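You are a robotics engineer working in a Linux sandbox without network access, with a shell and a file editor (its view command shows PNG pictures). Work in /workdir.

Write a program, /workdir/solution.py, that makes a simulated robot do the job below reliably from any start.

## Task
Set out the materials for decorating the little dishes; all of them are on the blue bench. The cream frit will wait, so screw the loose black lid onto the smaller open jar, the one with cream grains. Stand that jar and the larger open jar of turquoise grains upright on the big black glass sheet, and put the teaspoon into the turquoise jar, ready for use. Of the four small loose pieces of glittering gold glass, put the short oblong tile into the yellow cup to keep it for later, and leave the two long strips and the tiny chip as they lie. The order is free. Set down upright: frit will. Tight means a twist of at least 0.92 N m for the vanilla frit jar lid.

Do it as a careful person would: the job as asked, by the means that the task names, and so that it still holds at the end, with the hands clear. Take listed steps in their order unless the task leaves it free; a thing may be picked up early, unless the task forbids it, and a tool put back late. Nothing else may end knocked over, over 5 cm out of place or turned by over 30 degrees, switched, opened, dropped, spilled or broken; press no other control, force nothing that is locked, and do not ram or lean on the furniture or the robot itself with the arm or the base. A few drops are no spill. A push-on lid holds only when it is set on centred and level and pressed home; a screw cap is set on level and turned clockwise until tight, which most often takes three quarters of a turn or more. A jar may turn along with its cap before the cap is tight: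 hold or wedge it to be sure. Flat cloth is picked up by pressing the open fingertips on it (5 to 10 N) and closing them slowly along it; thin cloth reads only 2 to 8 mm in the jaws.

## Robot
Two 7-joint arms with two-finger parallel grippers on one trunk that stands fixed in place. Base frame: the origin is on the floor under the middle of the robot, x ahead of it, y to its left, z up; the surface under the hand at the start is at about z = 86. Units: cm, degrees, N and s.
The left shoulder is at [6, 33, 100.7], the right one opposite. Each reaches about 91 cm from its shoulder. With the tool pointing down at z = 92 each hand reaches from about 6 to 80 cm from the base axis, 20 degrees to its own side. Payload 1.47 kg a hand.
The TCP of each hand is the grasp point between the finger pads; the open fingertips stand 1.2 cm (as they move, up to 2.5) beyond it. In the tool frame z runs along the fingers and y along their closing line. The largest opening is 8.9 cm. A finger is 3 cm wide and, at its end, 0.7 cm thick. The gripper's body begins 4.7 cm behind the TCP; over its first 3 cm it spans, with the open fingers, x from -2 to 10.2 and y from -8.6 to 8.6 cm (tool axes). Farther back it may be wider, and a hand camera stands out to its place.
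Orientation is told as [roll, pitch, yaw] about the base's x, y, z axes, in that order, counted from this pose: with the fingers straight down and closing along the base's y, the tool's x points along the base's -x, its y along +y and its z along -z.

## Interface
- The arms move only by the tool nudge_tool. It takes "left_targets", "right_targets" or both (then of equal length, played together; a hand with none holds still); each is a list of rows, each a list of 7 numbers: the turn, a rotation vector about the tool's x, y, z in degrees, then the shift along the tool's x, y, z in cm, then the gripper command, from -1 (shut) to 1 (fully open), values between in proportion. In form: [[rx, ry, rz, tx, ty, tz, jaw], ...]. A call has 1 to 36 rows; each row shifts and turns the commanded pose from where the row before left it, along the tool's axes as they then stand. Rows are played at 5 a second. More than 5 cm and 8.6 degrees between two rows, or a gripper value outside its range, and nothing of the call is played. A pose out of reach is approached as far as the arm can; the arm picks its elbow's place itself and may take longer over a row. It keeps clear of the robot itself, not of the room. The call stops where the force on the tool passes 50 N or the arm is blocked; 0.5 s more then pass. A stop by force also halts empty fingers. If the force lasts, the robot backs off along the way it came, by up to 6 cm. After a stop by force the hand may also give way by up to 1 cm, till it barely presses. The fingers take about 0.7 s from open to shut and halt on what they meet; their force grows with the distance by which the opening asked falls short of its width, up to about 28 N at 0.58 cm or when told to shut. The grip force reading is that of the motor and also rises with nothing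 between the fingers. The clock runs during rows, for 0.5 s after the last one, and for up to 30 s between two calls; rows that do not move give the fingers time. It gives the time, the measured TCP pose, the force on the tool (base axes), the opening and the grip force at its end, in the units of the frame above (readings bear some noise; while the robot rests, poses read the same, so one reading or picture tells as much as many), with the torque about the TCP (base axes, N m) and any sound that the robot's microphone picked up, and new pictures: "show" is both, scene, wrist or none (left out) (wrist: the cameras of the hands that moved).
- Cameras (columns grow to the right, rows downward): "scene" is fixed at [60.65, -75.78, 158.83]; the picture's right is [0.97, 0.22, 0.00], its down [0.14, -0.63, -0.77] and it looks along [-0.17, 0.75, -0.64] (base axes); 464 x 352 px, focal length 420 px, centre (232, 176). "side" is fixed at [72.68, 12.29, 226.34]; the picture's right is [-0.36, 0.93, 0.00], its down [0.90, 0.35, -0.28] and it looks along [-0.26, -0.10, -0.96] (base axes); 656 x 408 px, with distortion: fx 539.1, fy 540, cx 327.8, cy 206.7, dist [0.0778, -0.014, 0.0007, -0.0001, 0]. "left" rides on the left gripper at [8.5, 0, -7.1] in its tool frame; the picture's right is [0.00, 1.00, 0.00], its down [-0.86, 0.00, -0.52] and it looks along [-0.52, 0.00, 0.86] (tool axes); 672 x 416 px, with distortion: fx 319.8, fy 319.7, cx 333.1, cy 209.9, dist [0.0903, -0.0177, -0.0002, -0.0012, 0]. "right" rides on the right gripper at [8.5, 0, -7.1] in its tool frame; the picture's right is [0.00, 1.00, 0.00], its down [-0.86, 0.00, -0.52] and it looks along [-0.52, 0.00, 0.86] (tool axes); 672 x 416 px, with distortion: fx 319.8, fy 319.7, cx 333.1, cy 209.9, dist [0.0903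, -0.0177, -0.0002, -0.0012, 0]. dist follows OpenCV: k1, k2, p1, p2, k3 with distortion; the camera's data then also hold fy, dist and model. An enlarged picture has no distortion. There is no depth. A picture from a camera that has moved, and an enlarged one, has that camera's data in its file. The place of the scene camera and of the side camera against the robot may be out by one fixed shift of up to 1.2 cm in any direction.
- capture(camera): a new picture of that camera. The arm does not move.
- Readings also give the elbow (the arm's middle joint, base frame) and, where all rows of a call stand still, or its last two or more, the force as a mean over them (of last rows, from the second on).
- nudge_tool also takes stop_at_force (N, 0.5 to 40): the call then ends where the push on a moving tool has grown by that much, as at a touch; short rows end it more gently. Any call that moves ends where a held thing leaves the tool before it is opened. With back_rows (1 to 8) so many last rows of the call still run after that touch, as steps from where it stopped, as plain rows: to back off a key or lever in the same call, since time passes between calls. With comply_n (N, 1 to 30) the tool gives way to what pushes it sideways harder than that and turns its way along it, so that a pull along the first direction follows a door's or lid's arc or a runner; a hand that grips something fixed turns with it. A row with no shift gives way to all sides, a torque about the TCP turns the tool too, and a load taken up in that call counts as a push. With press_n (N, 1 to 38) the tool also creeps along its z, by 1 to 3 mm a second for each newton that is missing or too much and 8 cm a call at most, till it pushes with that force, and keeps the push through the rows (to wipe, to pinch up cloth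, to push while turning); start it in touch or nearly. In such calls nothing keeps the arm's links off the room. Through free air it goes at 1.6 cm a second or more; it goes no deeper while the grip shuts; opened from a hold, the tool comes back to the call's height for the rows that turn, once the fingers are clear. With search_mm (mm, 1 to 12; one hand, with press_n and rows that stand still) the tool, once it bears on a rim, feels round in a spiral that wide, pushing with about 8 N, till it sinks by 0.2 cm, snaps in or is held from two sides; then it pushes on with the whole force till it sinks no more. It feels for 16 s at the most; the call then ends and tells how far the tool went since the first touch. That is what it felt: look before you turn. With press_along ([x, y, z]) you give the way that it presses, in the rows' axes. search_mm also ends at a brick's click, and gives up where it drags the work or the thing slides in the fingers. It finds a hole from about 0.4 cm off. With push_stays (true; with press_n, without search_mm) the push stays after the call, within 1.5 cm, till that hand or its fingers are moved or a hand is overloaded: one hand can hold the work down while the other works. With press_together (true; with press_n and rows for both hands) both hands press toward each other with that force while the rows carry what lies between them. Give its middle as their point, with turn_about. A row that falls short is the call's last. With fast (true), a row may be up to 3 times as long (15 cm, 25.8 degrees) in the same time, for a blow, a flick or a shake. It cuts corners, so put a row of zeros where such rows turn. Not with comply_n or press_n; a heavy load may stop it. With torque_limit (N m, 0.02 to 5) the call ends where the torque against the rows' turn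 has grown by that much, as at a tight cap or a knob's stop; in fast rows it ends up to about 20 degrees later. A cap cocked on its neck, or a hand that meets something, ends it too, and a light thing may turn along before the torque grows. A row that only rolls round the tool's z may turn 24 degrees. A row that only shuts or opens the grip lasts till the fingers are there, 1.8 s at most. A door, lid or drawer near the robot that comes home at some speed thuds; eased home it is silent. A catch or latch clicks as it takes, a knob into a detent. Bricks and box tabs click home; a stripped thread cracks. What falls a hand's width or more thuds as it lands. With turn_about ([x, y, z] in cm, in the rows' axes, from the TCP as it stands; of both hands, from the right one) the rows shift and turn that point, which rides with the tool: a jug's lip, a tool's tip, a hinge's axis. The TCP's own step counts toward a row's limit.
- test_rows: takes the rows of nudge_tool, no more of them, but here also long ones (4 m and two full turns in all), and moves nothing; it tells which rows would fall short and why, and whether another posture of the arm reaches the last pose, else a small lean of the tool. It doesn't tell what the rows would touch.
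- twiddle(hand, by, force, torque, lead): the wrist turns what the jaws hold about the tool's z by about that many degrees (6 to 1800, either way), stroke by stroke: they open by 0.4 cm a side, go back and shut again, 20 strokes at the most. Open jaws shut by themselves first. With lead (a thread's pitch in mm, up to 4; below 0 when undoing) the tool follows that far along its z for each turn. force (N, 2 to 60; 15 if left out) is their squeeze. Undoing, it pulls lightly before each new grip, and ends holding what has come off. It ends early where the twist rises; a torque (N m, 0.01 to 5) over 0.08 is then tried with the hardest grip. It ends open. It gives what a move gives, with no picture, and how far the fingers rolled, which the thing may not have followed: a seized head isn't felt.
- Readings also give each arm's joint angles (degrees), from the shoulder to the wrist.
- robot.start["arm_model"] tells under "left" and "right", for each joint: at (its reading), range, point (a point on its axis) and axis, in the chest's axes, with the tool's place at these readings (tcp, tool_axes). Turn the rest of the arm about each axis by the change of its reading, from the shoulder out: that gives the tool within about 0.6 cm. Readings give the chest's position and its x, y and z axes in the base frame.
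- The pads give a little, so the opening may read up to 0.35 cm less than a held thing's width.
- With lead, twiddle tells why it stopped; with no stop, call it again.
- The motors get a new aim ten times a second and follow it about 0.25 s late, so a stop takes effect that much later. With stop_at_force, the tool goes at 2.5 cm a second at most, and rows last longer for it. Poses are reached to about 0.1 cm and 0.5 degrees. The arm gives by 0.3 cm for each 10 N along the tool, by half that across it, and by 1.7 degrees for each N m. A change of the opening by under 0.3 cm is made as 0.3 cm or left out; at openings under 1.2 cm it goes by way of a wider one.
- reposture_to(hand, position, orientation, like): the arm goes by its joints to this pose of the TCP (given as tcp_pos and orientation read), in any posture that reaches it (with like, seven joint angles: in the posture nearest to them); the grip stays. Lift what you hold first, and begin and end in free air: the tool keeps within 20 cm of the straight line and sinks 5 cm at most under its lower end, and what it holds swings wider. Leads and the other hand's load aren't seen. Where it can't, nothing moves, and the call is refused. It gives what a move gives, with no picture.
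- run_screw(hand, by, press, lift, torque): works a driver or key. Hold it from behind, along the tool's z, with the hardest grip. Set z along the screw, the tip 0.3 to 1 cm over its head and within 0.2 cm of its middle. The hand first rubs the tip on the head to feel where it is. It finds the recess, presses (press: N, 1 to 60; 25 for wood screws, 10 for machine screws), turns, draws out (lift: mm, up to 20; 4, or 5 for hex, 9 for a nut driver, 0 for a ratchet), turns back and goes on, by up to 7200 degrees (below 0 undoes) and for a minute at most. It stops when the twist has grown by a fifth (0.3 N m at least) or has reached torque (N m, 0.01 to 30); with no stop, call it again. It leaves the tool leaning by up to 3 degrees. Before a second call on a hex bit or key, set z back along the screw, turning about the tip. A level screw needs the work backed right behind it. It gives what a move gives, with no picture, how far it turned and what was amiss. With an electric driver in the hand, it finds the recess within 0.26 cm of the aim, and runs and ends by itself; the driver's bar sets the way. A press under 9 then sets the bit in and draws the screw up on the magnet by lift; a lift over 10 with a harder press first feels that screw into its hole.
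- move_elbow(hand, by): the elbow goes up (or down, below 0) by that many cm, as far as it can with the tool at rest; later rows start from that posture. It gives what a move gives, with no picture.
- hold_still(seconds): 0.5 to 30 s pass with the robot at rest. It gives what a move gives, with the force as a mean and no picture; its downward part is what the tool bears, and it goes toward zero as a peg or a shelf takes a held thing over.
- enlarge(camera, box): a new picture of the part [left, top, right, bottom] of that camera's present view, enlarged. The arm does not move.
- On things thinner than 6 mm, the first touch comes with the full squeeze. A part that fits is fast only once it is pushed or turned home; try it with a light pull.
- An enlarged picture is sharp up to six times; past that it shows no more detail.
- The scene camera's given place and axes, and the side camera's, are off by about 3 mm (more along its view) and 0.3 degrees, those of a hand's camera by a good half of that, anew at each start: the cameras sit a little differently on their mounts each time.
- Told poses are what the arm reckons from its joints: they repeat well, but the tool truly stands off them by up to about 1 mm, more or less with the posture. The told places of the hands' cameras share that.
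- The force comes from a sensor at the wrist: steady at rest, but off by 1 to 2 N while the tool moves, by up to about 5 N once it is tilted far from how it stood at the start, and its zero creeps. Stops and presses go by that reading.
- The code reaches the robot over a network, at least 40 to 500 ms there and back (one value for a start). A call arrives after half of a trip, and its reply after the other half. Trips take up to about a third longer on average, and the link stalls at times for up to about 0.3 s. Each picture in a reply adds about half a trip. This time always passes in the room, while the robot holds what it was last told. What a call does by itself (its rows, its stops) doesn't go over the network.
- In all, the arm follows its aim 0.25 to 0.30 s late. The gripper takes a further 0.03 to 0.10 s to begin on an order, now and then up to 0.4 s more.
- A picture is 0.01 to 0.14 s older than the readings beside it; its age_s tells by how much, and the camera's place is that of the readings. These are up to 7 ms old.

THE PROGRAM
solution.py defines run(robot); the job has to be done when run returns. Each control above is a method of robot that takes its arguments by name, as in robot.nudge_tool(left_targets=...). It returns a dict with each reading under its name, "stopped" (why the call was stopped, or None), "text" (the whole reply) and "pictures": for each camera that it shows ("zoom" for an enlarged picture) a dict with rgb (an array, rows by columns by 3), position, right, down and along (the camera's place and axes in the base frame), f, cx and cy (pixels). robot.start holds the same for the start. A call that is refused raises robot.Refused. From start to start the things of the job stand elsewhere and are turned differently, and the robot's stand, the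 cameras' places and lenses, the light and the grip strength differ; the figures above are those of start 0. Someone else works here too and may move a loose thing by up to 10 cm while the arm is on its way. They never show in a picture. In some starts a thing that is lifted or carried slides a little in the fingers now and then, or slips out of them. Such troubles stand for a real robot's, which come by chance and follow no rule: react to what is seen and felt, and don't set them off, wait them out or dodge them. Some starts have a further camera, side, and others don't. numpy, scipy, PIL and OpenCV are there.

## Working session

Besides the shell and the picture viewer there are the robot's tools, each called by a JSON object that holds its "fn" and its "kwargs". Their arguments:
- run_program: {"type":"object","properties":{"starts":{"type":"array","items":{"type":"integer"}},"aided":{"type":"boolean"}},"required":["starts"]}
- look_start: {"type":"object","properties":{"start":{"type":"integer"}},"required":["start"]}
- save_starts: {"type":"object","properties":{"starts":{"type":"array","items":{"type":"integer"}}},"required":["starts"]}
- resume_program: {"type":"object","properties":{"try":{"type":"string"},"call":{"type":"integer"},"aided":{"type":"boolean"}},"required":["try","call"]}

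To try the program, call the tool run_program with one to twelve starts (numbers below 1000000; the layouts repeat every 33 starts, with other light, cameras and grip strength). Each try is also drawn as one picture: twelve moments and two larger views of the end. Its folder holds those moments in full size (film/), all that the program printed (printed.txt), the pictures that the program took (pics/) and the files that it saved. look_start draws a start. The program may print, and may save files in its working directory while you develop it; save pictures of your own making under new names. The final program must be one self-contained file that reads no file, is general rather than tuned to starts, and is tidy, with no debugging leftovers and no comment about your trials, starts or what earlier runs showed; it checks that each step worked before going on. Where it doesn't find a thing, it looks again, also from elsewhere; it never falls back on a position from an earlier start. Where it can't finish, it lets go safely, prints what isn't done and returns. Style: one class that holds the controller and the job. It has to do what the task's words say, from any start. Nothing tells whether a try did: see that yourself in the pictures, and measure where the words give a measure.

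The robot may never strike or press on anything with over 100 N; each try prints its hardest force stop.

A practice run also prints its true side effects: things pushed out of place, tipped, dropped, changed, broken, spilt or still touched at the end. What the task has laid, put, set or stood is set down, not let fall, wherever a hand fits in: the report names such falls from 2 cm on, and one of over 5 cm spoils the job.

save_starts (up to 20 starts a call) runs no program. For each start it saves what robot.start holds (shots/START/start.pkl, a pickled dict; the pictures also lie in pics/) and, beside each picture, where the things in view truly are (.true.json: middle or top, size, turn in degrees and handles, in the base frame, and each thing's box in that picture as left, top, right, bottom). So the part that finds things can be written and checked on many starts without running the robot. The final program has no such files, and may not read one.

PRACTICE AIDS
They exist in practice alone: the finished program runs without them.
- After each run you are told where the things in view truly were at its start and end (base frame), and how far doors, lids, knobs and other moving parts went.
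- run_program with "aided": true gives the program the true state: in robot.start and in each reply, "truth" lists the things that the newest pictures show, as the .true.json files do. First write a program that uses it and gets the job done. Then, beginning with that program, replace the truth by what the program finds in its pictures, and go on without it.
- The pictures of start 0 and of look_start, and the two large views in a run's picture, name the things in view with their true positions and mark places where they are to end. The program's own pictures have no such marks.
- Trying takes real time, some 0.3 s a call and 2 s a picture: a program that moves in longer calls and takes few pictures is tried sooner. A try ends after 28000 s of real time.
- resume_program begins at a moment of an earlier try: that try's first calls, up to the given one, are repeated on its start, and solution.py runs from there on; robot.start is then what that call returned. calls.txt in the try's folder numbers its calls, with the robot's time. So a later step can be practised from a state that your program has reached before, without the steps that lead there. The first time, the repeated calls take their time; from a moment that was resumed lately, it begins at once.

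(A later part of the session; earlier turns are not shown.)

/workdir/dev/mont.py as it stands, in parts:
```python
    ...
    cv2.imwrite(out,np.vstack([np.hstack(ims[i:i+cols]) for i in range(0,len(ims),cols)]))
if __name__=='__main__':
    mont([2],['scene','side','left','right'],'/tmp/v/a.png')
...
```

View /tmp/v/a.png

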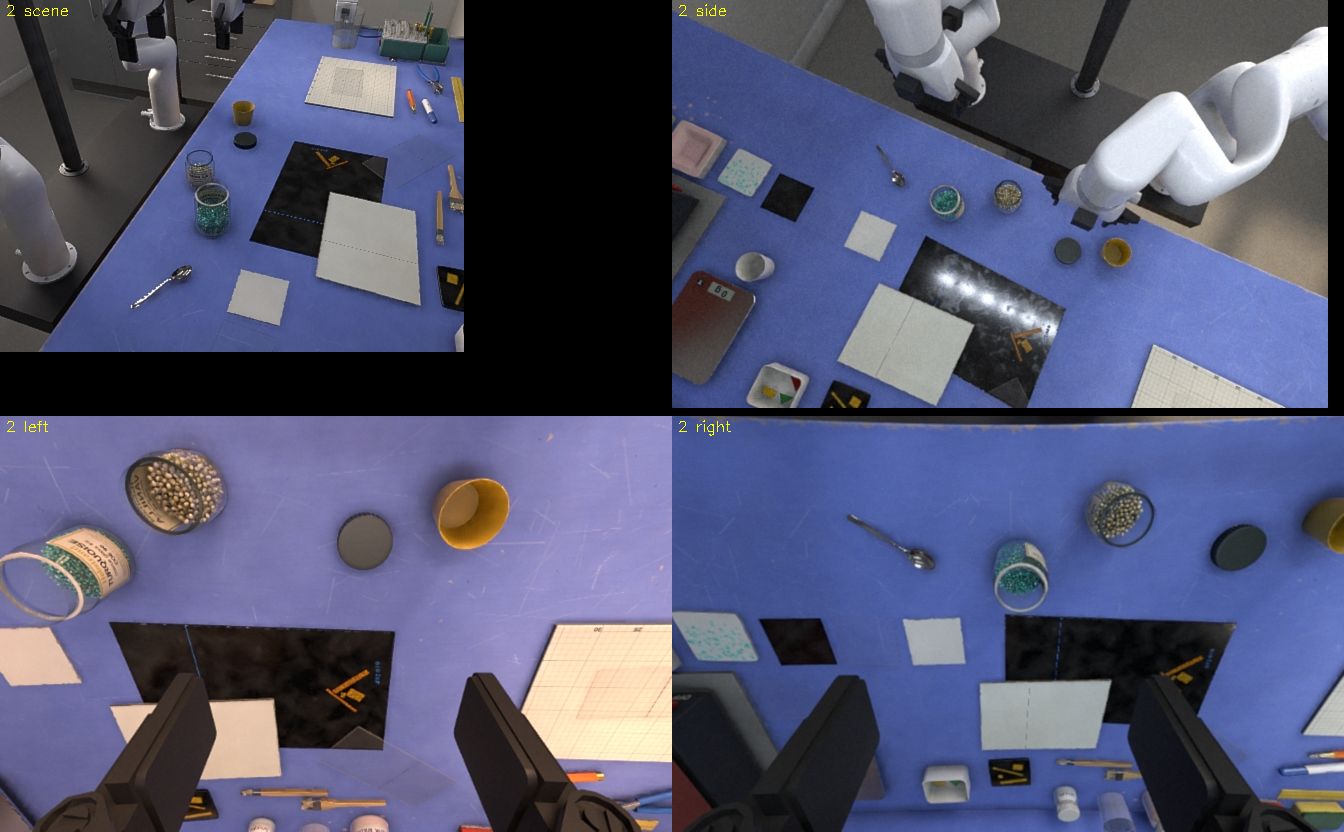

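View /tmp/v/b.png

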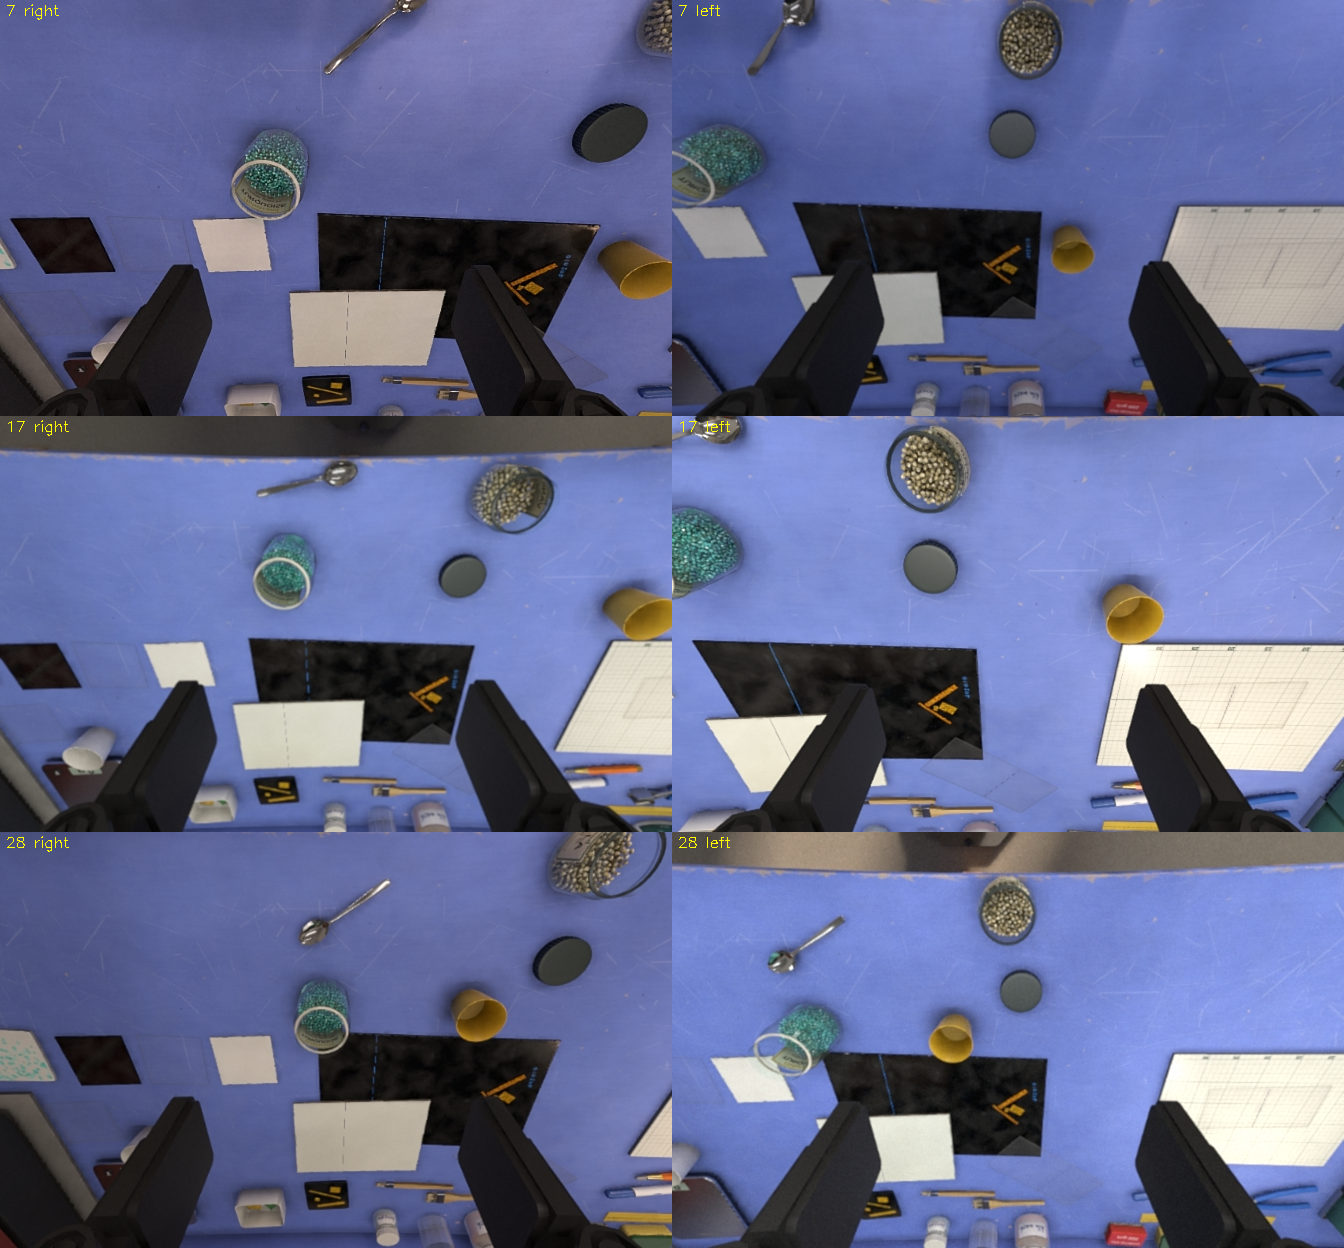

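```bash
cd /workdir; cat > dev/base.py <<'E'
import numpy as np, cv2, pickle, json
from scipy.spatial.transform import Rotation as Rot, Slerp
R0=np.diag([-1.,1,-1])
def rpy2R(r): return Rot.from_euler('xyz',r,degrees=True).as_matrix()@R0
def R2rpy(R): return Rot.from_matrix(R@R0).as_euler('xyz',degrees=True)
def tool(yaw,tilt=0):
    "tilt>0: fingers lean toward the heading (camera on top)"
    return Rot.from_euler('z',yaw,degrees=True).as_matrix()@Rot.from_euler('y',-tilt,degrees=True).as_matrix()@R0
class X:
    def __init__(s,robot):
        s.r=robot; s.last=robot.start; s.jaw={h:s.last[h+'_gripper_width']/8.87*2-1 for h in('left','right')}; s.n=0
        s.jaw={h:float(np.clip(v,-1,1)) for h,v in s.jaw.items()}
        s.cmd={h:s.pose(h) for h in('left','right')}
    def pose(s,h): return np.array(s.last[h+'_tcp_pos'],float),rpy2R(s.last[h+'_orientation'])
    def rows(s,h,p,R,step=4,ang=8,jaw=None,frm=None):
        p0,Ra=frm or s.cmd[h]; p=np.array(p,float)
        rv=Rot.from_matrix(Ra.T@R).as_rotvec()
        n=int(max(1,np.ceil(np.linalg.norm(p-p0)/step),np.ceil(np.degrees(np.linalg.norm(rv))/ang)))
        out=[];Rc=Ra
        for i in range(n):
            out.append([*np.degrees(rv/n),*(Rc.T@(p-p0)/n),s.jaw[h] if jaw is None else jaw]); Rc=Rc@Rot.from_rotvec(rv/n).as_matrix()
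        return [[float(v) for v in r] for r in out]
    def say(s,tag,h):
        l=s.last
        print(f"{tag} t={l['clock']} {h} p={l[h+'_tcp_pos']} o={l[h+'_orientation']} F={l[h+'_wrist_force']} M={l[h+'_moment']} w={l[h+'_gripper_width']} g={l[h+'_grasp_force']} q={l[h+'_joint angles']} stop={l['stopped']}")
    def go(s,h,p,R=None,step=4,ang=8,jaw=None,tag='go',still=0,**kw):
        if R is None: R=s.cmd[h][1]
        if jaw is not None: s.jaw[h]=jaw
        rows=s.rows(h,p,R,step,ang)+[[0,0,0,0,0,0,s.jaw[h]]]*still
        for i in range(0,len(rows),36):
            s.last=s.r.nudge_tool(**{h+'_targets':rows[i:i+36]},**kw)
            if s.last['stopped']: break
        s.cmd[h]=(np.array(p,float),R) if not s.last['stopped'] else s.pose(h)
        s.say(tag+' '+str(np.round(p,2)),h); s.extra()
        return s.last
    def extra(s):
        for ln in s.last['text'].split('\n'):
            if not ln.startswith(('left_','right_','chest','clock')): print('     |',ln)
    def grip(s,h,w,n=1,**kw):
        s.jaw[h]=float(np.clip(w/8.87*2-1,-1,1))
        s.last=s.r.nudge_tool(**{h+'_targets':[[0,0,0,0,0,0,s.jaw[h]]]*n},**kw); s.say(f'grip {w}',h); s.extra()
    def keep(s,rep,name):
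        for c,p in rep['pictures'].items():
            pickle.dump({'pic':p,'rep':{k:v for k,v in rep.items() if k!='pictures'}},open(f'{name}_{c}.pkl','wb'))
    def cap(s,cam,name):
        rep=s.r.capture(camera=cam); s.keep(rep,name); return rep
    def zoom(s,cam,box,name):
        rep=s.r.enlarge(camera=cam,box=[int(b) for b in box]); s.keep(rep,name); return rep
    def truth(s,rep=None):
        return {t['name']:t for t in (rep or s.r.start)['truth']}
def proj(pic,P):
    d=np.atleast_2d(P)-pic['position']; z=d@pic['along']; x=d@pic['right']/z; y=d@pic['down']/z
    if 'dist' in pic:
        k1,k2,p1,p2,k3=pic['dist']; r2=x*x+y*y; k=1+r2*(k1+r2*(k2+r2*k3))
        x,y=x*k+2*p1*x*y+p2*(r2+2*x*x),y*k+p1*(r2+2*y*y)+2*p2*x*y
    return np.c_[pic['cx']+pic['f']*x,pic['cy']+pic.get('fy',pic['f'])*y]
E
cat > dev/e1.py <<'E'
def run(robot):
    x=X(robot); print(type(robot.start['truth']), str(robot.start['truth'])[:300]); print([a for a in dir(robot) if not a.startswith('_')])
    T=x.truth()
    c=np.array(T['dichroic glass tile']['centre'])
    x.go('left',[c[0],c[1],97],tool(0),jaw=-0.45)
    rep=x.cap('left','tile'); print(rep.keys()); print(rep['text'])
    u=proj(rep['pictures']['left'],c)[0]
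    rep=x.zoom('left',[u[0]-112,u[1]-70,u[0]+112,u[1]+70],'tilez'); print(rep['text']); print({k:(v if k!='rgb' else v.shape) for k,v in rep['pictures']['zoom'].items()})
    u=proj(robot.start['pictures']['scene'],c+[0,0,18])[0]
    x.zoom('scene',[u[0]-80,max(0,u[1]-70),u[0]+80,u[1]+70],'handz')
    x.go('left',[45,30,110],tool(0),jaw=1)
    for k in ['vanilla frit jar','turquoise frit jar','teaspoon']:
        c=np.array(T[k]['centre']); z=T[k]['foot_top_z'][1]
        x.go('right',[c[0],c[1],110],tool(0))
        x.go('right',[c[0]+2,c[1],z+8],tool(0))
        x.cap('right',k[:3])
        u=proj(robot.start['pictures']['scene'],c)[0]
        x.zoom('scene',[u[0]-40,u[1]-32,u[0]+40,u[1]+32],k[:3]+'z')
        x.go('right',[c[0],c[1],110],tool(0))
    # tip extension
    x.go('right',[45,-50,95],tool(0))
    for w in [8.87,7.4,6.7,5,3.5,2.5,1.8,1.0,0]:
        x.grip('right',w)
        x.go('right',[45,-50,89.5])
        x.go('right',[45,-50,86.5],step=0.15,stop_at_force=4,tag='touch')
        x.go('right',x.cmd['right'][0]+[0,0,2])
    x.go('right',[45,-50,110],tool(0),jaw=1)
    print(robot.test_rows(right_targets=x.rows('right',[50,-35,105],tool(30,80),step=50,ang=200))['text'])
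    x.go('right',[50,-35,108],tool(30,80))
    x.cap('scene','hor'); x.cap('side','hor')
    u=proj(robot.start['pictures']['scene'],[42,-40,110])[0]
    x.zoom('scene',[max(0,u[0]-110),max(0,u[1]-90),u[0]+110,u[1]+90],'horz')
E
cat dev/base.py dev/e1.py > solution.py
```

```text
(no output)
```

{"fn": "run_program", "kwargs": {"starts": [2], "aided": true}}

```text
start 2: the program ran to its end; ended at 76 s after 63 calls; force stops 0; side effects: none; picture: runs/003_start2/film.png
truly, at the start (base frame, cm): dichroic glass tile middle [66.3, 13.7, 86.4], turned -123.0 degrees; frit cup middle [37.1, 24.4, 88.8], turned 83.0 degrees; vanilla frit jar middle [35.1, -5.4, 90.5], turned 14.0 degrees; big black glass sheet middle [66.4, -0.7, 86.1], turned -90.0 degrees; turquoise frit jar middle [43.4, -18.5, 91.5], turned -156.0 degrees; teaspoon middle [39.9, -37.7, 86.7], turned 58.0 degrees; vanilla frit jar lid middle [41.0, 14.0, 86.8], turned -90.0 degrees; wide dichroic glass strip middle [63.5, 12.9, 86.4], turned 129.0 degrees; small dichroic glass chip middle [66.3, 11.7, 86.4], turned 166.0 degrees; thin dichroic glass strip middle [67.5, 11.5, 86.4], turned 45.0 degrees
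truly, at the end (base frame, cm): dichroic glass tile middle [66.3, 13.7, 86.4], turned -123.0 degrees; frit cup middle [37.1, 24.4, 88.8], turned 83.0 degrees; vanilla frit jar middle [35.1, -5.4, 90.5], turned 14.0 degrees; big black glass sheet middle [66.4, -0.7, 86.1], turned -90.0 degrees; turquoise frit jar middle [43.4, -18.5, 91.5], turned -156.0 degrees; teaspoon middle [39.9, -37.7, 86.7], turned 58.0 degrees; white glass square middle [58.5, -33.5, 86.1], turned -88.0 degrees; clear glass square middle [58.5, -45.5, 86.1], turned -93.0 degrees; vanilla frit jar lid middle [41.0, 14.0, 86.8], turned -90.0 degrees; black glass square middle [58.5, -57.5, 86.1], turned -89.0 degrees; wide dichroic glass strip middle [63.5, 12.9, 86.4], turned 129.0 degrees; small dichroic glass chip middle [66.3, 11.7, 86.4], turned 166.0 degrees; thin dichroic glass strip middle [67.5, 11.5, 86.4], turned 45.0 degrees; frit cup middle [76.5, -53.5, 88.8], turned -90.0 degrees; big white glass sheet middle [77.6, -12.9, 86.4], turned -90.0 degrees; fused white glass blank middle [57.2, -70.5, 86.3], turned -92.0 degrees
truly, parts that move: kiln power switch turns from -13 (shut) to 13 (open) degrees: -13 at the start, -13 to -13 on the way, -13 at the end
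lies on the row's line, as far along as the tool got
     | right joints allow a turn about the tool's z of: [360.0, -10.0]
     | stopped in row 9 (right hand): the force on the tool changed by as much as was asked; the commanded pose now lies on the row's line, as far along as the tool got
go [ 45.06 -50.04  90.47] t=65.8 right p=[45.0, -50.03, 90.46] o=[-0.1, -0.2, -0.1] F=[-0.1, -0.1, -0.1] M=[-0.01, -0.01, 0.0] w=1.01 g=0.1 q=[67.3, -44.4, -79.9, 128.9, -47.5, 69.1, -167.5] stop=None
     | right joints allow a turn about the tool's z of: [360.0, -10.0]
grip 0 t=66.8 right p=[45.0, -50.02, 90.45] o=[-0.1, -0.2, 0.0] F=[-0.2, 0.3, -0.2] M=[-0.06, -0.03, -0.01] w=0.0 g=22.8 q=[67.4, -44.4, -79.9, 128.8, -47.5, 69.2, -167.6] stop=None
     | right joints allow a turn about the tool's z of: [360.0, -10.0]
go [ 45.  -50.   89.5] t=67.6 right p=[44.95, -49.94, 89.5] o=[-0.1, -0.2, 0.0] F=[-0.2, 0.2, -0.3] M=[-0.06, -0.04, -0.01] w=0.0 g=22.9 q=[68.0, -44.4, -81.3, 129.6, -48.4, 67.8, -167.1] stop=None
     | right joints allow a turn about the tool's z of: [360.0, -10.0]
touch [ 45.  -50.   86.5] t=70.1 right p=[45.03, -49.9, 88.4] o=[-0.1, -0.2, 0.0] F=[-0.1, 0.2, 0.4] M=[-0.03, -0.03, 0.0] w=0.0 g=22.7 q=[69.0, -44.4, -83.2, 130.3, -49.4, 66.3, -166.7] stop=stopped in row 10 (right hand): the force on the tool changed by as much as was asked; the commanded pose now lies on the row's line, as far along as the tool got
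     | right joints allow a turn about the tool's z of: [360.0, -10.0]
     | stopped in row 10 (right hand): the force on the tool changed by as much as was asked; the commanded pose now lies on the row's line, as far along as the tool got
go [ 45.03 -49.9   90.4 ] t=71.0 right p=[44.95, -50.01, 90.4] o=[-0.1, -0.2, -0.1] F=[0.0, -0.2, -0.4] M=[0.01, -0.01, -0.01] w=0.0 g=22.4 q=[67.3, -44.3, -79.9, 129.0, -47.5, 69.0, -167.5] stop=None
     | right joints allow a turn about the tool's z of: [360.0, -10.0]
go [ 45 -50 110] t=72.6 right p=[45.04, -50.17, 109.94] o=[0.1, 0.1, 0.0] F=[-0.1, -0.2, -0.5] M=[0.0, -0.02, -0.01] w=8.89 g=0.1 q=[73.5, -47.4, -62.1, 102.3, -41.3, 101.2, -168.2] stop=None
     | right joints allow a turn about the tool's z of: [360.0, -20.0]
every row is in reach
go [ 50 -35 108] t=75.5 right p=[49.95, -35.13, 108.03] o=[1.7, -79.7, 28.4] F=[0.0, 0.4, 0.1] M=[-0.03, 0.0, -0.05] w=8.89 g=0.0 q=[60.6, -97.5, -80.2, 152.9, -93.3, 21.7, -171.1] stop=None
     | right joints allow a turn about the tool's z of: [340.0, 0.0]
```

```bash
cd /workdir; ls runs/003_start2 runs/003_start2/*/; grep -v "joints allow" runs/003_start2/printed.txt | cut -c1-330 | head -90
```

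```text
runs/003_start2:
calls.txt
film
film.png
handz_zoom.pkl
hor_scene.pkl
hor_side.pkl
horz_zoom.pkl
pics
printed.txt
solution.py
tea_right.pkl
teaz_zoom.pkl
tile_left.pkl
tilez_zoom.pkl
tur_right.pkl
turz_zoom.pkl
van_right.pkl
vanz_zoom.pkl

runs/003_start2/film/:
00_0s.png
01_7s.png
02_18s.png
03_23s.png
04_29s.png
05_39s.png
06_45s.png
07_55s.png
08_61s.png
09_66s.png
10_76s.png
11_76s.png

runs/003_start2/pics/:
000_left.json
000_left.png
000_right.json
000_right.png
000_scene.json
000_scene.png
000_side.json
000_side.png
002_left.json
002_left.png
003_zoom.json
003_zoom.png
004_zoom.json
004_zoom.png
009_right.json
009_right.png
010_zoom.json
010_zoom.png
015_right.json
015_right.png
016_zoom.json
016_zoom.png
021_right.json
021_right.png
022_zoom.json
022_zoom.png
074_scene.json
074_scene.png
075_side.json
075_side.png
076_zoom.json
076_zoom.png
<class 'list'> [{'name': 'dichroic glass tile', 'centre': [66.3, 13.7, 86.4], 'size': [2.8, 1.8, 0.3], 'yaw': -123.0, 'tilt': 0, 'foot_top_z': [86.3, 86.6]}, {'name': 'frit cup', 'centre': [37.1, 24.4, 88.8], 'size': [6.8, 6.6, 5.5], 'yaw': 83.0, 'tilt': 0, 'foot_top_z': [86.0, 91.5]}, {'name': 'vanilla frit jar',
['Refused', 'start']
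go [66.3 13.7 97. ] t=3.2 left p=[66.29, 13.67, 97.1] o=[0.1, 0.0, 0.0] F=[-0.6, 0.1, -0.3] M=[-0.01, -0.1, 0.01] w=2.5 g=0.1 q=[29.2, 34.6, -17.3, 69.7, 9.9, 77.1, -167.5] stop=None
dict_keys(['stopped', 'text', 'taken', 'truth', 'pictures'])
taken
2.99 times; it has an f, cx and cy of its own
{'position': array([ 57.68,  13.71, 104.13]), 'right': array([-2.e-04,  1.e+00,  4.e-04]), 'down': array([ 8.559e-01, -1.000e-04,  5.171e-01]), 'along': array([ 5.171e-01,  5.000e-04, -8.559e-01]), 'f': 956.5, 'cx': 338.7, 'cy': 296.1, 'age_s': 0.019, 'rgb': (416, 672, 3)}
go [ 45  30 110] t=6.6 left p=[45.09, 29.96, 109.93] o=[0.0, -0.1, 0.0] F=[-0.2, 0.1, 0.0] M=[-0.03, -0.04, 0.01] w=8.89 g=0.0 q=[30.9, -18.0, -21.8, 112.1, -6.6, 84.7, -169.3] stop=None
go [ 35.1  -5.4 110. ] t=8.7 right p=[35.11, -5.42, 109.92] o=[0.0, 0.0, -0.1] F=[-0.3, -0.1, -0.2] M=[-0.02, -0.03, 0.0] w=8.89 g=0.0 q=[66.2, -15.7, -19.2, 110.5, -5.1, 84.4, -131.7] stop=None
go [ 37.1  -5.4 103. ] t=9.7 right p=[37.07, -5.37, 103.02] o=[-0.1, 0.1, -0.1] F=[0.1, 0.4, 0.3] M=[-0.07, 0.0, -0.01] w=8.89 g=0.1 q=[64.7, -12.9, -20.8, 119.2, -4.8, 73.1, -134.2] stop=None
go [ 35.1  -5.4 110. ] t=11.0 right p=[35.11, -5.37, 110.02] o=[0.1, -0.1, 0.0] F=[-0.6, 0.3, 0.0] M=[-0.05, -0.08, -0.01] w=8.89 g=0.0 q=[64.9, -15.6, -18.0, 110.4, -4.8, 84.4, -132.0] stop=None
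go [ 43.4 -18.5 110. ] t=12.4 right p=[43.35, -18.5, 109.93] o=[0.1, 0.1, 0.0] F=[-0.5, 0.3, 0.1] M=[-0.04, -0.07, -0.01] w=8.89 g=0.1 q=[60.1, -17.9, -32.2, 110.3, -9.4, 85.2, -150.1] stop=None
go [ 45.4 -18.5 105. ] t=13.4 right p=[45.4, -18.48, 105.05] o=[-0.1, 0.1, -0.1] F=[0.2, -0.3, 0.3] M=[0.04, 0.0, 0.0] w=8.89 g=0.1 q=[59.4, -14.2, -34.7, 115.2, -8.3, 76.8, -152.4] stop=None
go [ 43.4 -18.5 110. ] t=14.7 right p=[43.3, -18.53, 110.01] o=[0.0, -0.1, 0.0] F=[-0.1, 0.1, 0.2] M=[-0.03, -0.02, 0.01] w=8.89 g=0.0 q=[59.2, -18.0, -31.4, 110.4, -9.4, 85.0, -150.1] stop=None
go [ 39.9 -37.7 110. ] t=16.3 right p=[39.85, -37.66, 109.99] o=[0.1, -0.1, 0.0] F=[-0.3, 0.4, -0.4] M=[-0.06, -0.05, 0.0] w=8.89 g=0.0 q=[49.7, -37.7, -39.2, 118.9, -22.7, 91.8, -163.9] stop=None
go [ 41.9 -37.7  95.4] t=17.8 right p=[41.84, -37.74, 95.38] o=[-0.1, 0.2, -0.1] F=[-0.2, 0.2, 0.0] M=[-0.05, -0.03, 0.0] w=8.89 g=0.2 q=[51.4, -33.7, -51.6, 137.7, -28.1, 67.7, -163.3] stop=None
go [ 39.9 -37.7 110. ] t=19.4 right p=[39.9, -37.69, 109.97] o=[0.0, -0.2, 0.0] F=[-0.2, 0.0, 0.0] M=[-0.02, -0.03, -0.01] w=8.89 g=0.0 q=[49.5, -37.6, -39.1, 118.9, -22.7, 91.6, -163.9] stop=None
go [ 45 -50  95] t=21.2 right p=[44.98, -49.98, 95.01] o=[0.0, 0.1, 0.0] F=[-0.4, 0.0, 0.4] M=[-0.01, -0.06, -0.01] w=8.89 g=0.0 q=[66.2, -45.2, -73.8, 124.4, -44.5, 76.6, -168.5] stop=None
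grip 8.87 t=22.1 right p=[44.93, -49.99, 95.02] o=[-0.1, 0.0, 0.0] F=[-0.1, 0.1, 0.1] M=[-0.03, -0.02, 0.01] w=8.89 g=0.0 q=[65.9, -45.3, -73.6, 124.6, -44.6, 76.4, -168.4] stop=None
go [ 45.  -50.   89.5] t=23.1 right p=[44.98, -49.94, 89.47] o=[0.0, 0.1, 0.0] F=[-0.1, 0.0, -0.4] M=[-0.02, 0.0, 0.01] w=8.89 g=0.1 q=[68.7, -45.4, -81.5, 129.2, -49.1, 68.9, -166.6] stop=None
touch [ 45.  -50.   86.5] t=27.2 right p=[45.01, -49.92, 87.18] o=[0.0, 0.0, 0.0] F=[-0.4, -0.3, 0.3] M=[0.01, -0.04, 0.0] w=8.89 g=0.0 q=[70.3, -45.7, -85.2, 130.7, -51.3, 65.8, -165.6] stop=stopped in row 18 (right hand): the force on the tool changed by as much as was asked; the commanded pose now lies on the row's line, as f
     | stopped in row 18 (right hand): the force on the tool changed by as much as was asked; the commanded pose now lies on the row's line, as far along as the tool got
go [ 45.01 -49.92  89.18] t=28.1 right p=[44.96, -49.92, 89.15] o=[-0.1, 0.0, 0.0] F=[-0.5, 0.0, 0.0] M=[-0.02, -0.09, 0.0] w=8.89 g=0.1 q=[68.6, -45.4, -81.8, 129.7, -49.4, 68.2, -166.4] stop=None
grip 7.4 t=29.1 right p=[45.01, -49.96, 89.19] o=[-0.1, 0.0, -0.1] F=[-0.1, 0.2, 0.1] M=[-0.04, -0.03, -0.01] w=7.41 g=0.0 q=[68.8, -45.3, -81.9, 129.5, -49.3, 68.3, -166.5] stop=None
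go [ 45.  -50.   89.5] t=29.9 right p=[44.94, -50.1, 89.51] o=[-0.1, 0.0, -0.1] F=[-0.3, -0.2, -0.1] M=[0.03, -0.04, -0.01] w=7.41 g=0.1 q=[68.3, -45.4, -81.4, 129.3, -49.1, 68.8, -166.8] stop=None
touch [ 45.  -50.   86.5] t=33.5 right p=[44.97, -50.04, 87.7] o=[0.0, 0.0, 0.0] F=[-0.4, -0.6, 0.6] M=[0.06, -0.05, 0.01] w=7.41 g=0.3 q=[69.7, -45.5, -84.3, 130.4, -50.7, 66.4, -166.1] stop=stopped in row 14 (right hand): the force on the tool changed by as much as was asked; the commanded pose now lies on the row's line, as f
     | stopped in row 14 (right hand): the force on the tool changed by as much as was asked; the commanded pose now lies on the row's line, as far along as the tool got
go [ 44.97 -50.04  89.7 ] t=34.4 right p=[44.9, -50.07, 89.73] o=[-0.1, 0.0, -0.1] F=[-0.2, 0.1, 0.0] M=[-0.02, -0.03, 0.01] w=7.41 g=0.1 q=[68.0, -45.2, -80.9, 129.3, -48.8, 68.9, -166.8] stop=None
grip 6.7 t=35.4 right p=[44.91, -50.04, 89.72] o=[-0.1, 0.0, 0.0] F=[-0.1, 0.0, 0.2] M=[-0.02, -0.01, 0.0] w=6.67 g=0.0 q=[68.1, -45.2, -80.9, 129.2, -48.8, 69.0, -166.8] stop=None
go [ 45.  -50.   89.5] t=36.2 right p=[45.03, -49.99, 89.51] o=[-0.1, 0.0, 0.0] F=[-0.4, 0.3, -0.1] M=[-0.05, -0.07, 0.0] w=6.67 g=0.0 q=[68.5, -45.1, -81.4, 129.2, -48.9, 68.7, -166.7] stop=None
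touch [ 45.  -50.   86.5] t=39.4 right p=[45.01, -50.06, 87.91] o=[0.0, 0.0, 0.0] F=[-0.5, -0.1, 0.8] M=[-0.01, -0.04, 0.0] w=6.67 g=0.1 q=[69.6, -45.3, -84.1, 130.2, -50.4, 66.5, -166.2] stop=stopped in row 13 (right hand): the force on the tool changed by as much as was asked; the commanded pose now lies on the row's line, as 
     | stopped in row 13 (right hand): the force on the tool changed by as much as was asked; the commanded pose now lies on the row's line, as far along as the tool got
go [ 45.01 -50.06  89.91] t=40.2 right p=[44.97, -50.02, 89.93] o=[-0.1, -0.1, -0.1] F=[-0.2, -0.4, -0.4] M=[0.04, -0.04, 0.0] w=6.67 g=0.0 q=[68.0, -45.0, -80.7, 129.1, -48.5, 69.1, -166.9] stop=None
grip 5 t=41.3 right p=[44.98, -49.99, 89.92] o=[-0.1, 0.0, 0.0] F=[-0.1, 0.0, -0.2] M=[-0.02, -0.02, -0.01] w=4.99 g=0.0 q=[68.1, -45.0, -80.7, 129.1, -48.5, 69.1, -167.0] stop=None
go [ 45.  -50.   89.5] t=42.1 right p=[45.0, -50.0, 89.5] o=[-0.1, 0.0, 0.0] F=[-0.4, 0.3, 0.0] M=[-0.07, -0.06, 0.01] w=4.99 g=0.1 q=[68.4, -45.0, -81.4, 129.3, -48.8, 68.5, -166.8] stop=None
touch [ 45.  -50.   86.5] t=44.7 right p=[45.01, -50.03, 88.27] o=[-0.1, 0.0, 0.0] F=[-0.3, -0.4, 0.6] M=[0.03, -0.01, 0.0] w=4.99 g=0.1 q=[69.3, -45.1, -83.5, 130.1, -50.0, 66.9, -166.4] stop=stopped in row 10 (right hand): the force on the tool changed by as much as was asked; the commanded pose now lies on the row's line, as 
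     | stopped in row 10 (right hand): the force on the tool changed by as much as was asked; the commanded pose now lies on the row's line, as far along as the tool got
go [ 45.01 -50.03  90.27] t=45.5 right p=[44.98, -49.91, 90.21] o=[-0.1, -0.1, -0.1] F=[-0.3, 0.1, 0.0] M=[-0.02, -0.04, 0.01] w=4.99 g=0.0 q=[67.9, -44.8, -80.2, 128.9, -48.1, 69.3, -167.0] stop=None
grip 3.5 t=46.5 right p=[44.99, -49.9, 90.19] o=[-0.1, 0.0, 0.0] F=[0.2, 0.1, 0.1] M=[-0.04, 0.03, 0.0] w=3.47 g=0.1 q=[67.9, -44.8, -80.2, 128.9, -48.1, 69.3, -167.0] stop=None
go [ 45.  -50.   89.5] t=47.4 right p=[45.04, -49.88, 89.5] o=[-0.1, 0.0, 0.0] F=[-0.2, 0.1, 0.4] M=[-0.02, -0.03, 0.01] w=3.47 g=0.0 q=[68.5, -44.8, -81.4, 129.4, -48.7, 68.4, -166.8] stop=None
touch [ 45.  -50.   86.5] t=49.9 right p=[44.97, -49.93, 88.42] o=[-0.1, 0.0, 0.0] F=[-0.1, -0.1, 0.3] M=[0.01, -0.01, 0.01] w=3.47 g=0.1 q=[69.0, -44.9, -83.1, 130.2, -49.7, 66.9, -166.4] stop=stopped in row 10 (right hand): the force on the tool changed by as much as was asked; the commanded pose now lies on the row's line, as
     | stopped in row 10 (right hand): the force on the tool changed by as much as was asked; the commanded pose now lies on the row's line, as far along as the tool got
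go [ 44.97 -49.93  90.42] t=50.7 right p=[45.02, -50.0, 90.48] o=[-0.1, -0.2, -0.1] F=[-0.1, 0.0, 0.3] M=[-0.03, -0.01, 0.0] w=3.47 g=0.1 q=[67.6, -44.7, -79.9, 128.7, -47.8, 69.5, -167.2] stop=None
grip 2.5 t=51.7 right p=[45.02, -49.97, 90.44] o=[-0.1, -0.1, -0.1] F=[0.0, 0.3, 0.0] M=[-0.05, -0.01, -0.01] w=2.5 g=0.1 q=[67.7, -44.7, -80.0, 128.7, -47.8, 69.5, -167.3] stop=None
go [ 45.  -50.   89.5] t=52.6 right p=[45.0, -49.96, 89.52] o=[-0.1, -0.1, 0.0] F=[-0.4, -0.1, -0.3] M=[0.0, -0.05, -0.01] w=2.5 g=0.1 q=[68.3, -44.7, -81.4, 129.4, -48.6, 68.3, -167.0] stop=None
touch [ 45.  -50.   86.5] t=54.9 right p=[44.98, -49.98, 88.48] o=[-0.1, -0.1, 0.0] F=[-0.2, -0.2, -0.1] M=[0.01, -0.03, 0.0] w=2.5 g=0.0 q=[69.0, -44.8, -83.1, 130.1, -49.6, 66.9, -166.6] stop=stopped in row 9 (right hand): the force on the tool changed by as much as was asked; the commanded pose now lies on the row's line, as 
     | stopped in row 9 (right hand): the force on the tool changed by as much as was asked; the commanded pose now lies on the row's line, as far along as the tool got
go [ 44.98 -49.98  90.48] t=55.7 right p=[45.0, -50.01, 90.52] o=[-0.1, -0.2, -0.1] F=[0.0, 0.1, 0.1] M=[-0.04, 0.02, -0.02] w=2.5 g=0.0 q=[67.5, -44.6, -79.8, 128.7, -47.7, 69.4, -167.4] stop=None
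grip 1.8 t=56.7 right p=[45.0, -49.97, 90.47] o=[-0.1, -0.1, -0.1] F=[0.0, 0.1, -0.3] M=[-0.03, 0.01, 0.0] w=1.79 g=0.0 q=[67.6, -44.6, -79.9, 128.7, -47.6, 69.4, -167.4] stop=None
go [ 45.  -50.   89.5] t=57.6 right p=[45.02, -49.99, 89.48] o=[-0.1, -0.1, 0.0] F=[-0.2, -0.1, 0.0] M=[-0.01, -0.04, 0.0] w=1.79 g=0.1 q=[68.3, -44.6, -81.5, 129.4, -48.6, 68.1, -167.0] stop=None
touch [ 45.  -50.   86.5] t=59.9 right p=[45.0, -50.0, 88.47] o=[-0.1, -0.1, -0.1] F=[-0.4, 0.2, 0.4] M=[-0.02, -0.04, 0.01] w=1.79 g=0.6 q=[69.0, -44.6, -83.1, 130.1, -49.5, 66.7, -166.6] stop=stopped in row 9 (right hand): the force on the tool changed by as much as was asked; the commanded pose now lies on the row's line, as 
     | stopped in row 9 (right hand): the force on the tool changed by as much as was asked; the commanded pose now lies on the row's line, as far along as the tool got
go [ 45.   -50.    90.47] t=60.7 right p=[45.02, -50.03, 90.47] o=[-0.1, -0.2, -0.1] F=[-0.3, 0.3, -0.3] M=[-0.04, -0.05, -0.01] w=1.79 g=0.1 q=[67.5, -44.5, -80.0, 128.7, -47.6, 69.3, -167.5] stop=None
grip 1.0 t=61.7 right p=[45.03, -50.03, 90.47] o=[-0.1, -0.2, -0.1] F=[-0.1, 0.0, -0.2] M=[0.01, -0.03, 0.0] w=1.01 g=0.0 q=[67.5, -44.5, -80.0, 128.7, -47.6, 69.3, -167.5] stop=None
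go [ 45.  -50.   89.5] t=62.5 right p=[45.05, -50.03, 89.49] o=[-0.1, -0.2, 0.0] F=[-0.1, 0.3, 0.2] M=[-0.07, -0.02, 0.0] w=1.01 g=0.1 q=[68.3, -44.5, -81.6, 129.3, -48.5, 68.0, -167.1] stop=None
touch [ 45.  -50.   86.5] t=65.0 right p=[45.06, -50.04, 88.47] o=[-0.1, -0.1, 0.0] F=[-0.3, -0.1, 0.2] M=[0.0, 0.0, 0.01] w=1.01 g=0.1 q=[69.1, -44.5, -83.2, 130.0, -49.4, 66.6, -166.8] stop=stopped in row 9 (right hand): the force on the tool changed by as much as was asked; the commanded pose now lies on the row's line, as fa
     | stopped in row 9 (right hand): the force on the tool changed by as much as was asked; the commanded pose now lies on the row's line, as far along as the tool got
go [ 45.06 -50.04  90.47] t=65.8 right p=[45.0, -50.03, 90.46] o=[-0.1, -0.2, -0.1] F=[-0.1, -0.1, -0.1] M=[-0.01, -0.01, 0.0] w=1.01 g=0.1 q=[67.3, -44.4, -79.9, 128.9, -47.5, 69.1, -167.5] stop=None
grip 0 t=66.8 right p=[45.0, -50.02, 90.45] o=[-0.1, -0.2, 0.0] F=[-0.2, 0.3, -0.2] M=[-0.06, -0.03, -0.01] w=0.0 g=22.8 q=[67.4, -44.4, -79.9, 128.8, -47.5, 69.2, -167.6] stop=None
go [ 45.  -50.   89.5] t=67.6 right p=[44.95, -49.94, 89.5] o=[-0.1, -0.2, 0.0] F=[-0.2, 0.2, -0.3] M=[-0.06, -0.04, -0.01] w=0.0 g=22.9 q=[68.0, -44.4, -81.3, 129.6, -48.4, 67.8, -167.1] stop=None
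touch [ 45.  -50.   86.5] t=70.1 right p=[45.03, -49.9, 88.4] o=[-0.1, -0.2, 0.0] F=[-0.1, 0.2, 0.4] M=[-0.03, -0.03, 0.0] w=0.0 g=22.7 q=[69.0, -44.4, -83.2, 130.3, -49.4, 66.3, -166.7] stop=stopped in row 10 (right hand): the force on the tool changed by as much as was asked; the commanded pose now lies on the row's line, as f
     | stopped in row 10 (right hand): the force on the tool changed by as much as was asked; the commanded pose now lies on the row's line, as far along as the tool got
go [ 45.03 -49.9   90.4 ] t=71.0 right p=[44.95, -50.01, 90.4] o=[-0.1, -0.2, -0.1] F=[0.0, -0.2, -0.4] M=[0.01, -0.01, -0.01] w=0.0 g=22.4 q=[67.3, -44.3, -79.9, 129.0, -47.5, 69.0, -167.5] stop=None
go [ 45 -50 110] t=72.6 right p=[45.04, -50.17, 109.94] o=[0.1, 0.1, 0.0] F=[-0.1, -0.2, -0.5] M=[0.0, -0.02, -0.01] w=8.89 g=0.1 q=[73.5, -47.4, -62.1, 102.3, -41.3, 101.2, -168.2] stop=None
every row is in reach
go [ 50 -35 108] t=75.5 right p=[49.95, -35.13, 108.03] o=[1.7, -79.7, 28.4] F=[0.0, 0.4, 0.1] M=[-0.03, 0.0, -0.05] w=8.89 g=0.0 q=[60.6, -97.5, -80.2, 152.9, -93.3, 21.7, -171.1] stop=None
```

```bash
cd /workdir; cat > dev/m.py <<'E'
import cv2,sys,numpy as np
def m(files,out='/tmp/v/a.png',cols=2,W=672,H=416):
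    ims=[]
    for f in files:
        im=cv2.imread(f) if isinstance(f,str) else f
        k=min(W/im.shape[1],H/im.shape[0]); 
        if abs(k-1)>0.03: im=cv2.resize(im,None,fx=k,fy=k,interpolation=cv2.INTER_AREA if k<1 else cv2.INTER_CUBIC)
        can=np.zeros((H,W,3),np.uint8); im=im[:H,:W]; can[:im.shape[0],:im.shape[1]]=im
        if isinstance(f,str): cv2.putText(can,f.split('/')[-1],(5,15),0,0.5,(0,255,255),1)
        ims.append(can)
    while len(ims)%cols: ims.append(np.zeros_like(ims[0]))
    cv2.imwrite(out,np.vstack([np.hstack(ims[i:i+cols]) for i in range(0,len(ims),cols)]))
if __name__=='__main__': m(sys.argv[2:],'/tmp/v/'+sys.argv[1]+'.png')
E
P=runs/003_start2/pics; python3 dev/m.py a $P/002_left.png $P/003_zoom.png $P/009_right.png $P/010_zoom.png $P/015_right.png $P/016_zoom.png;  python3 dev/m.py b $P/021_right.png $P/022_zoom.png $P/004_zoom.png $P/074_scene.png $P/075_side.png $P/076_zoom.png
```

```text
(no output)
```

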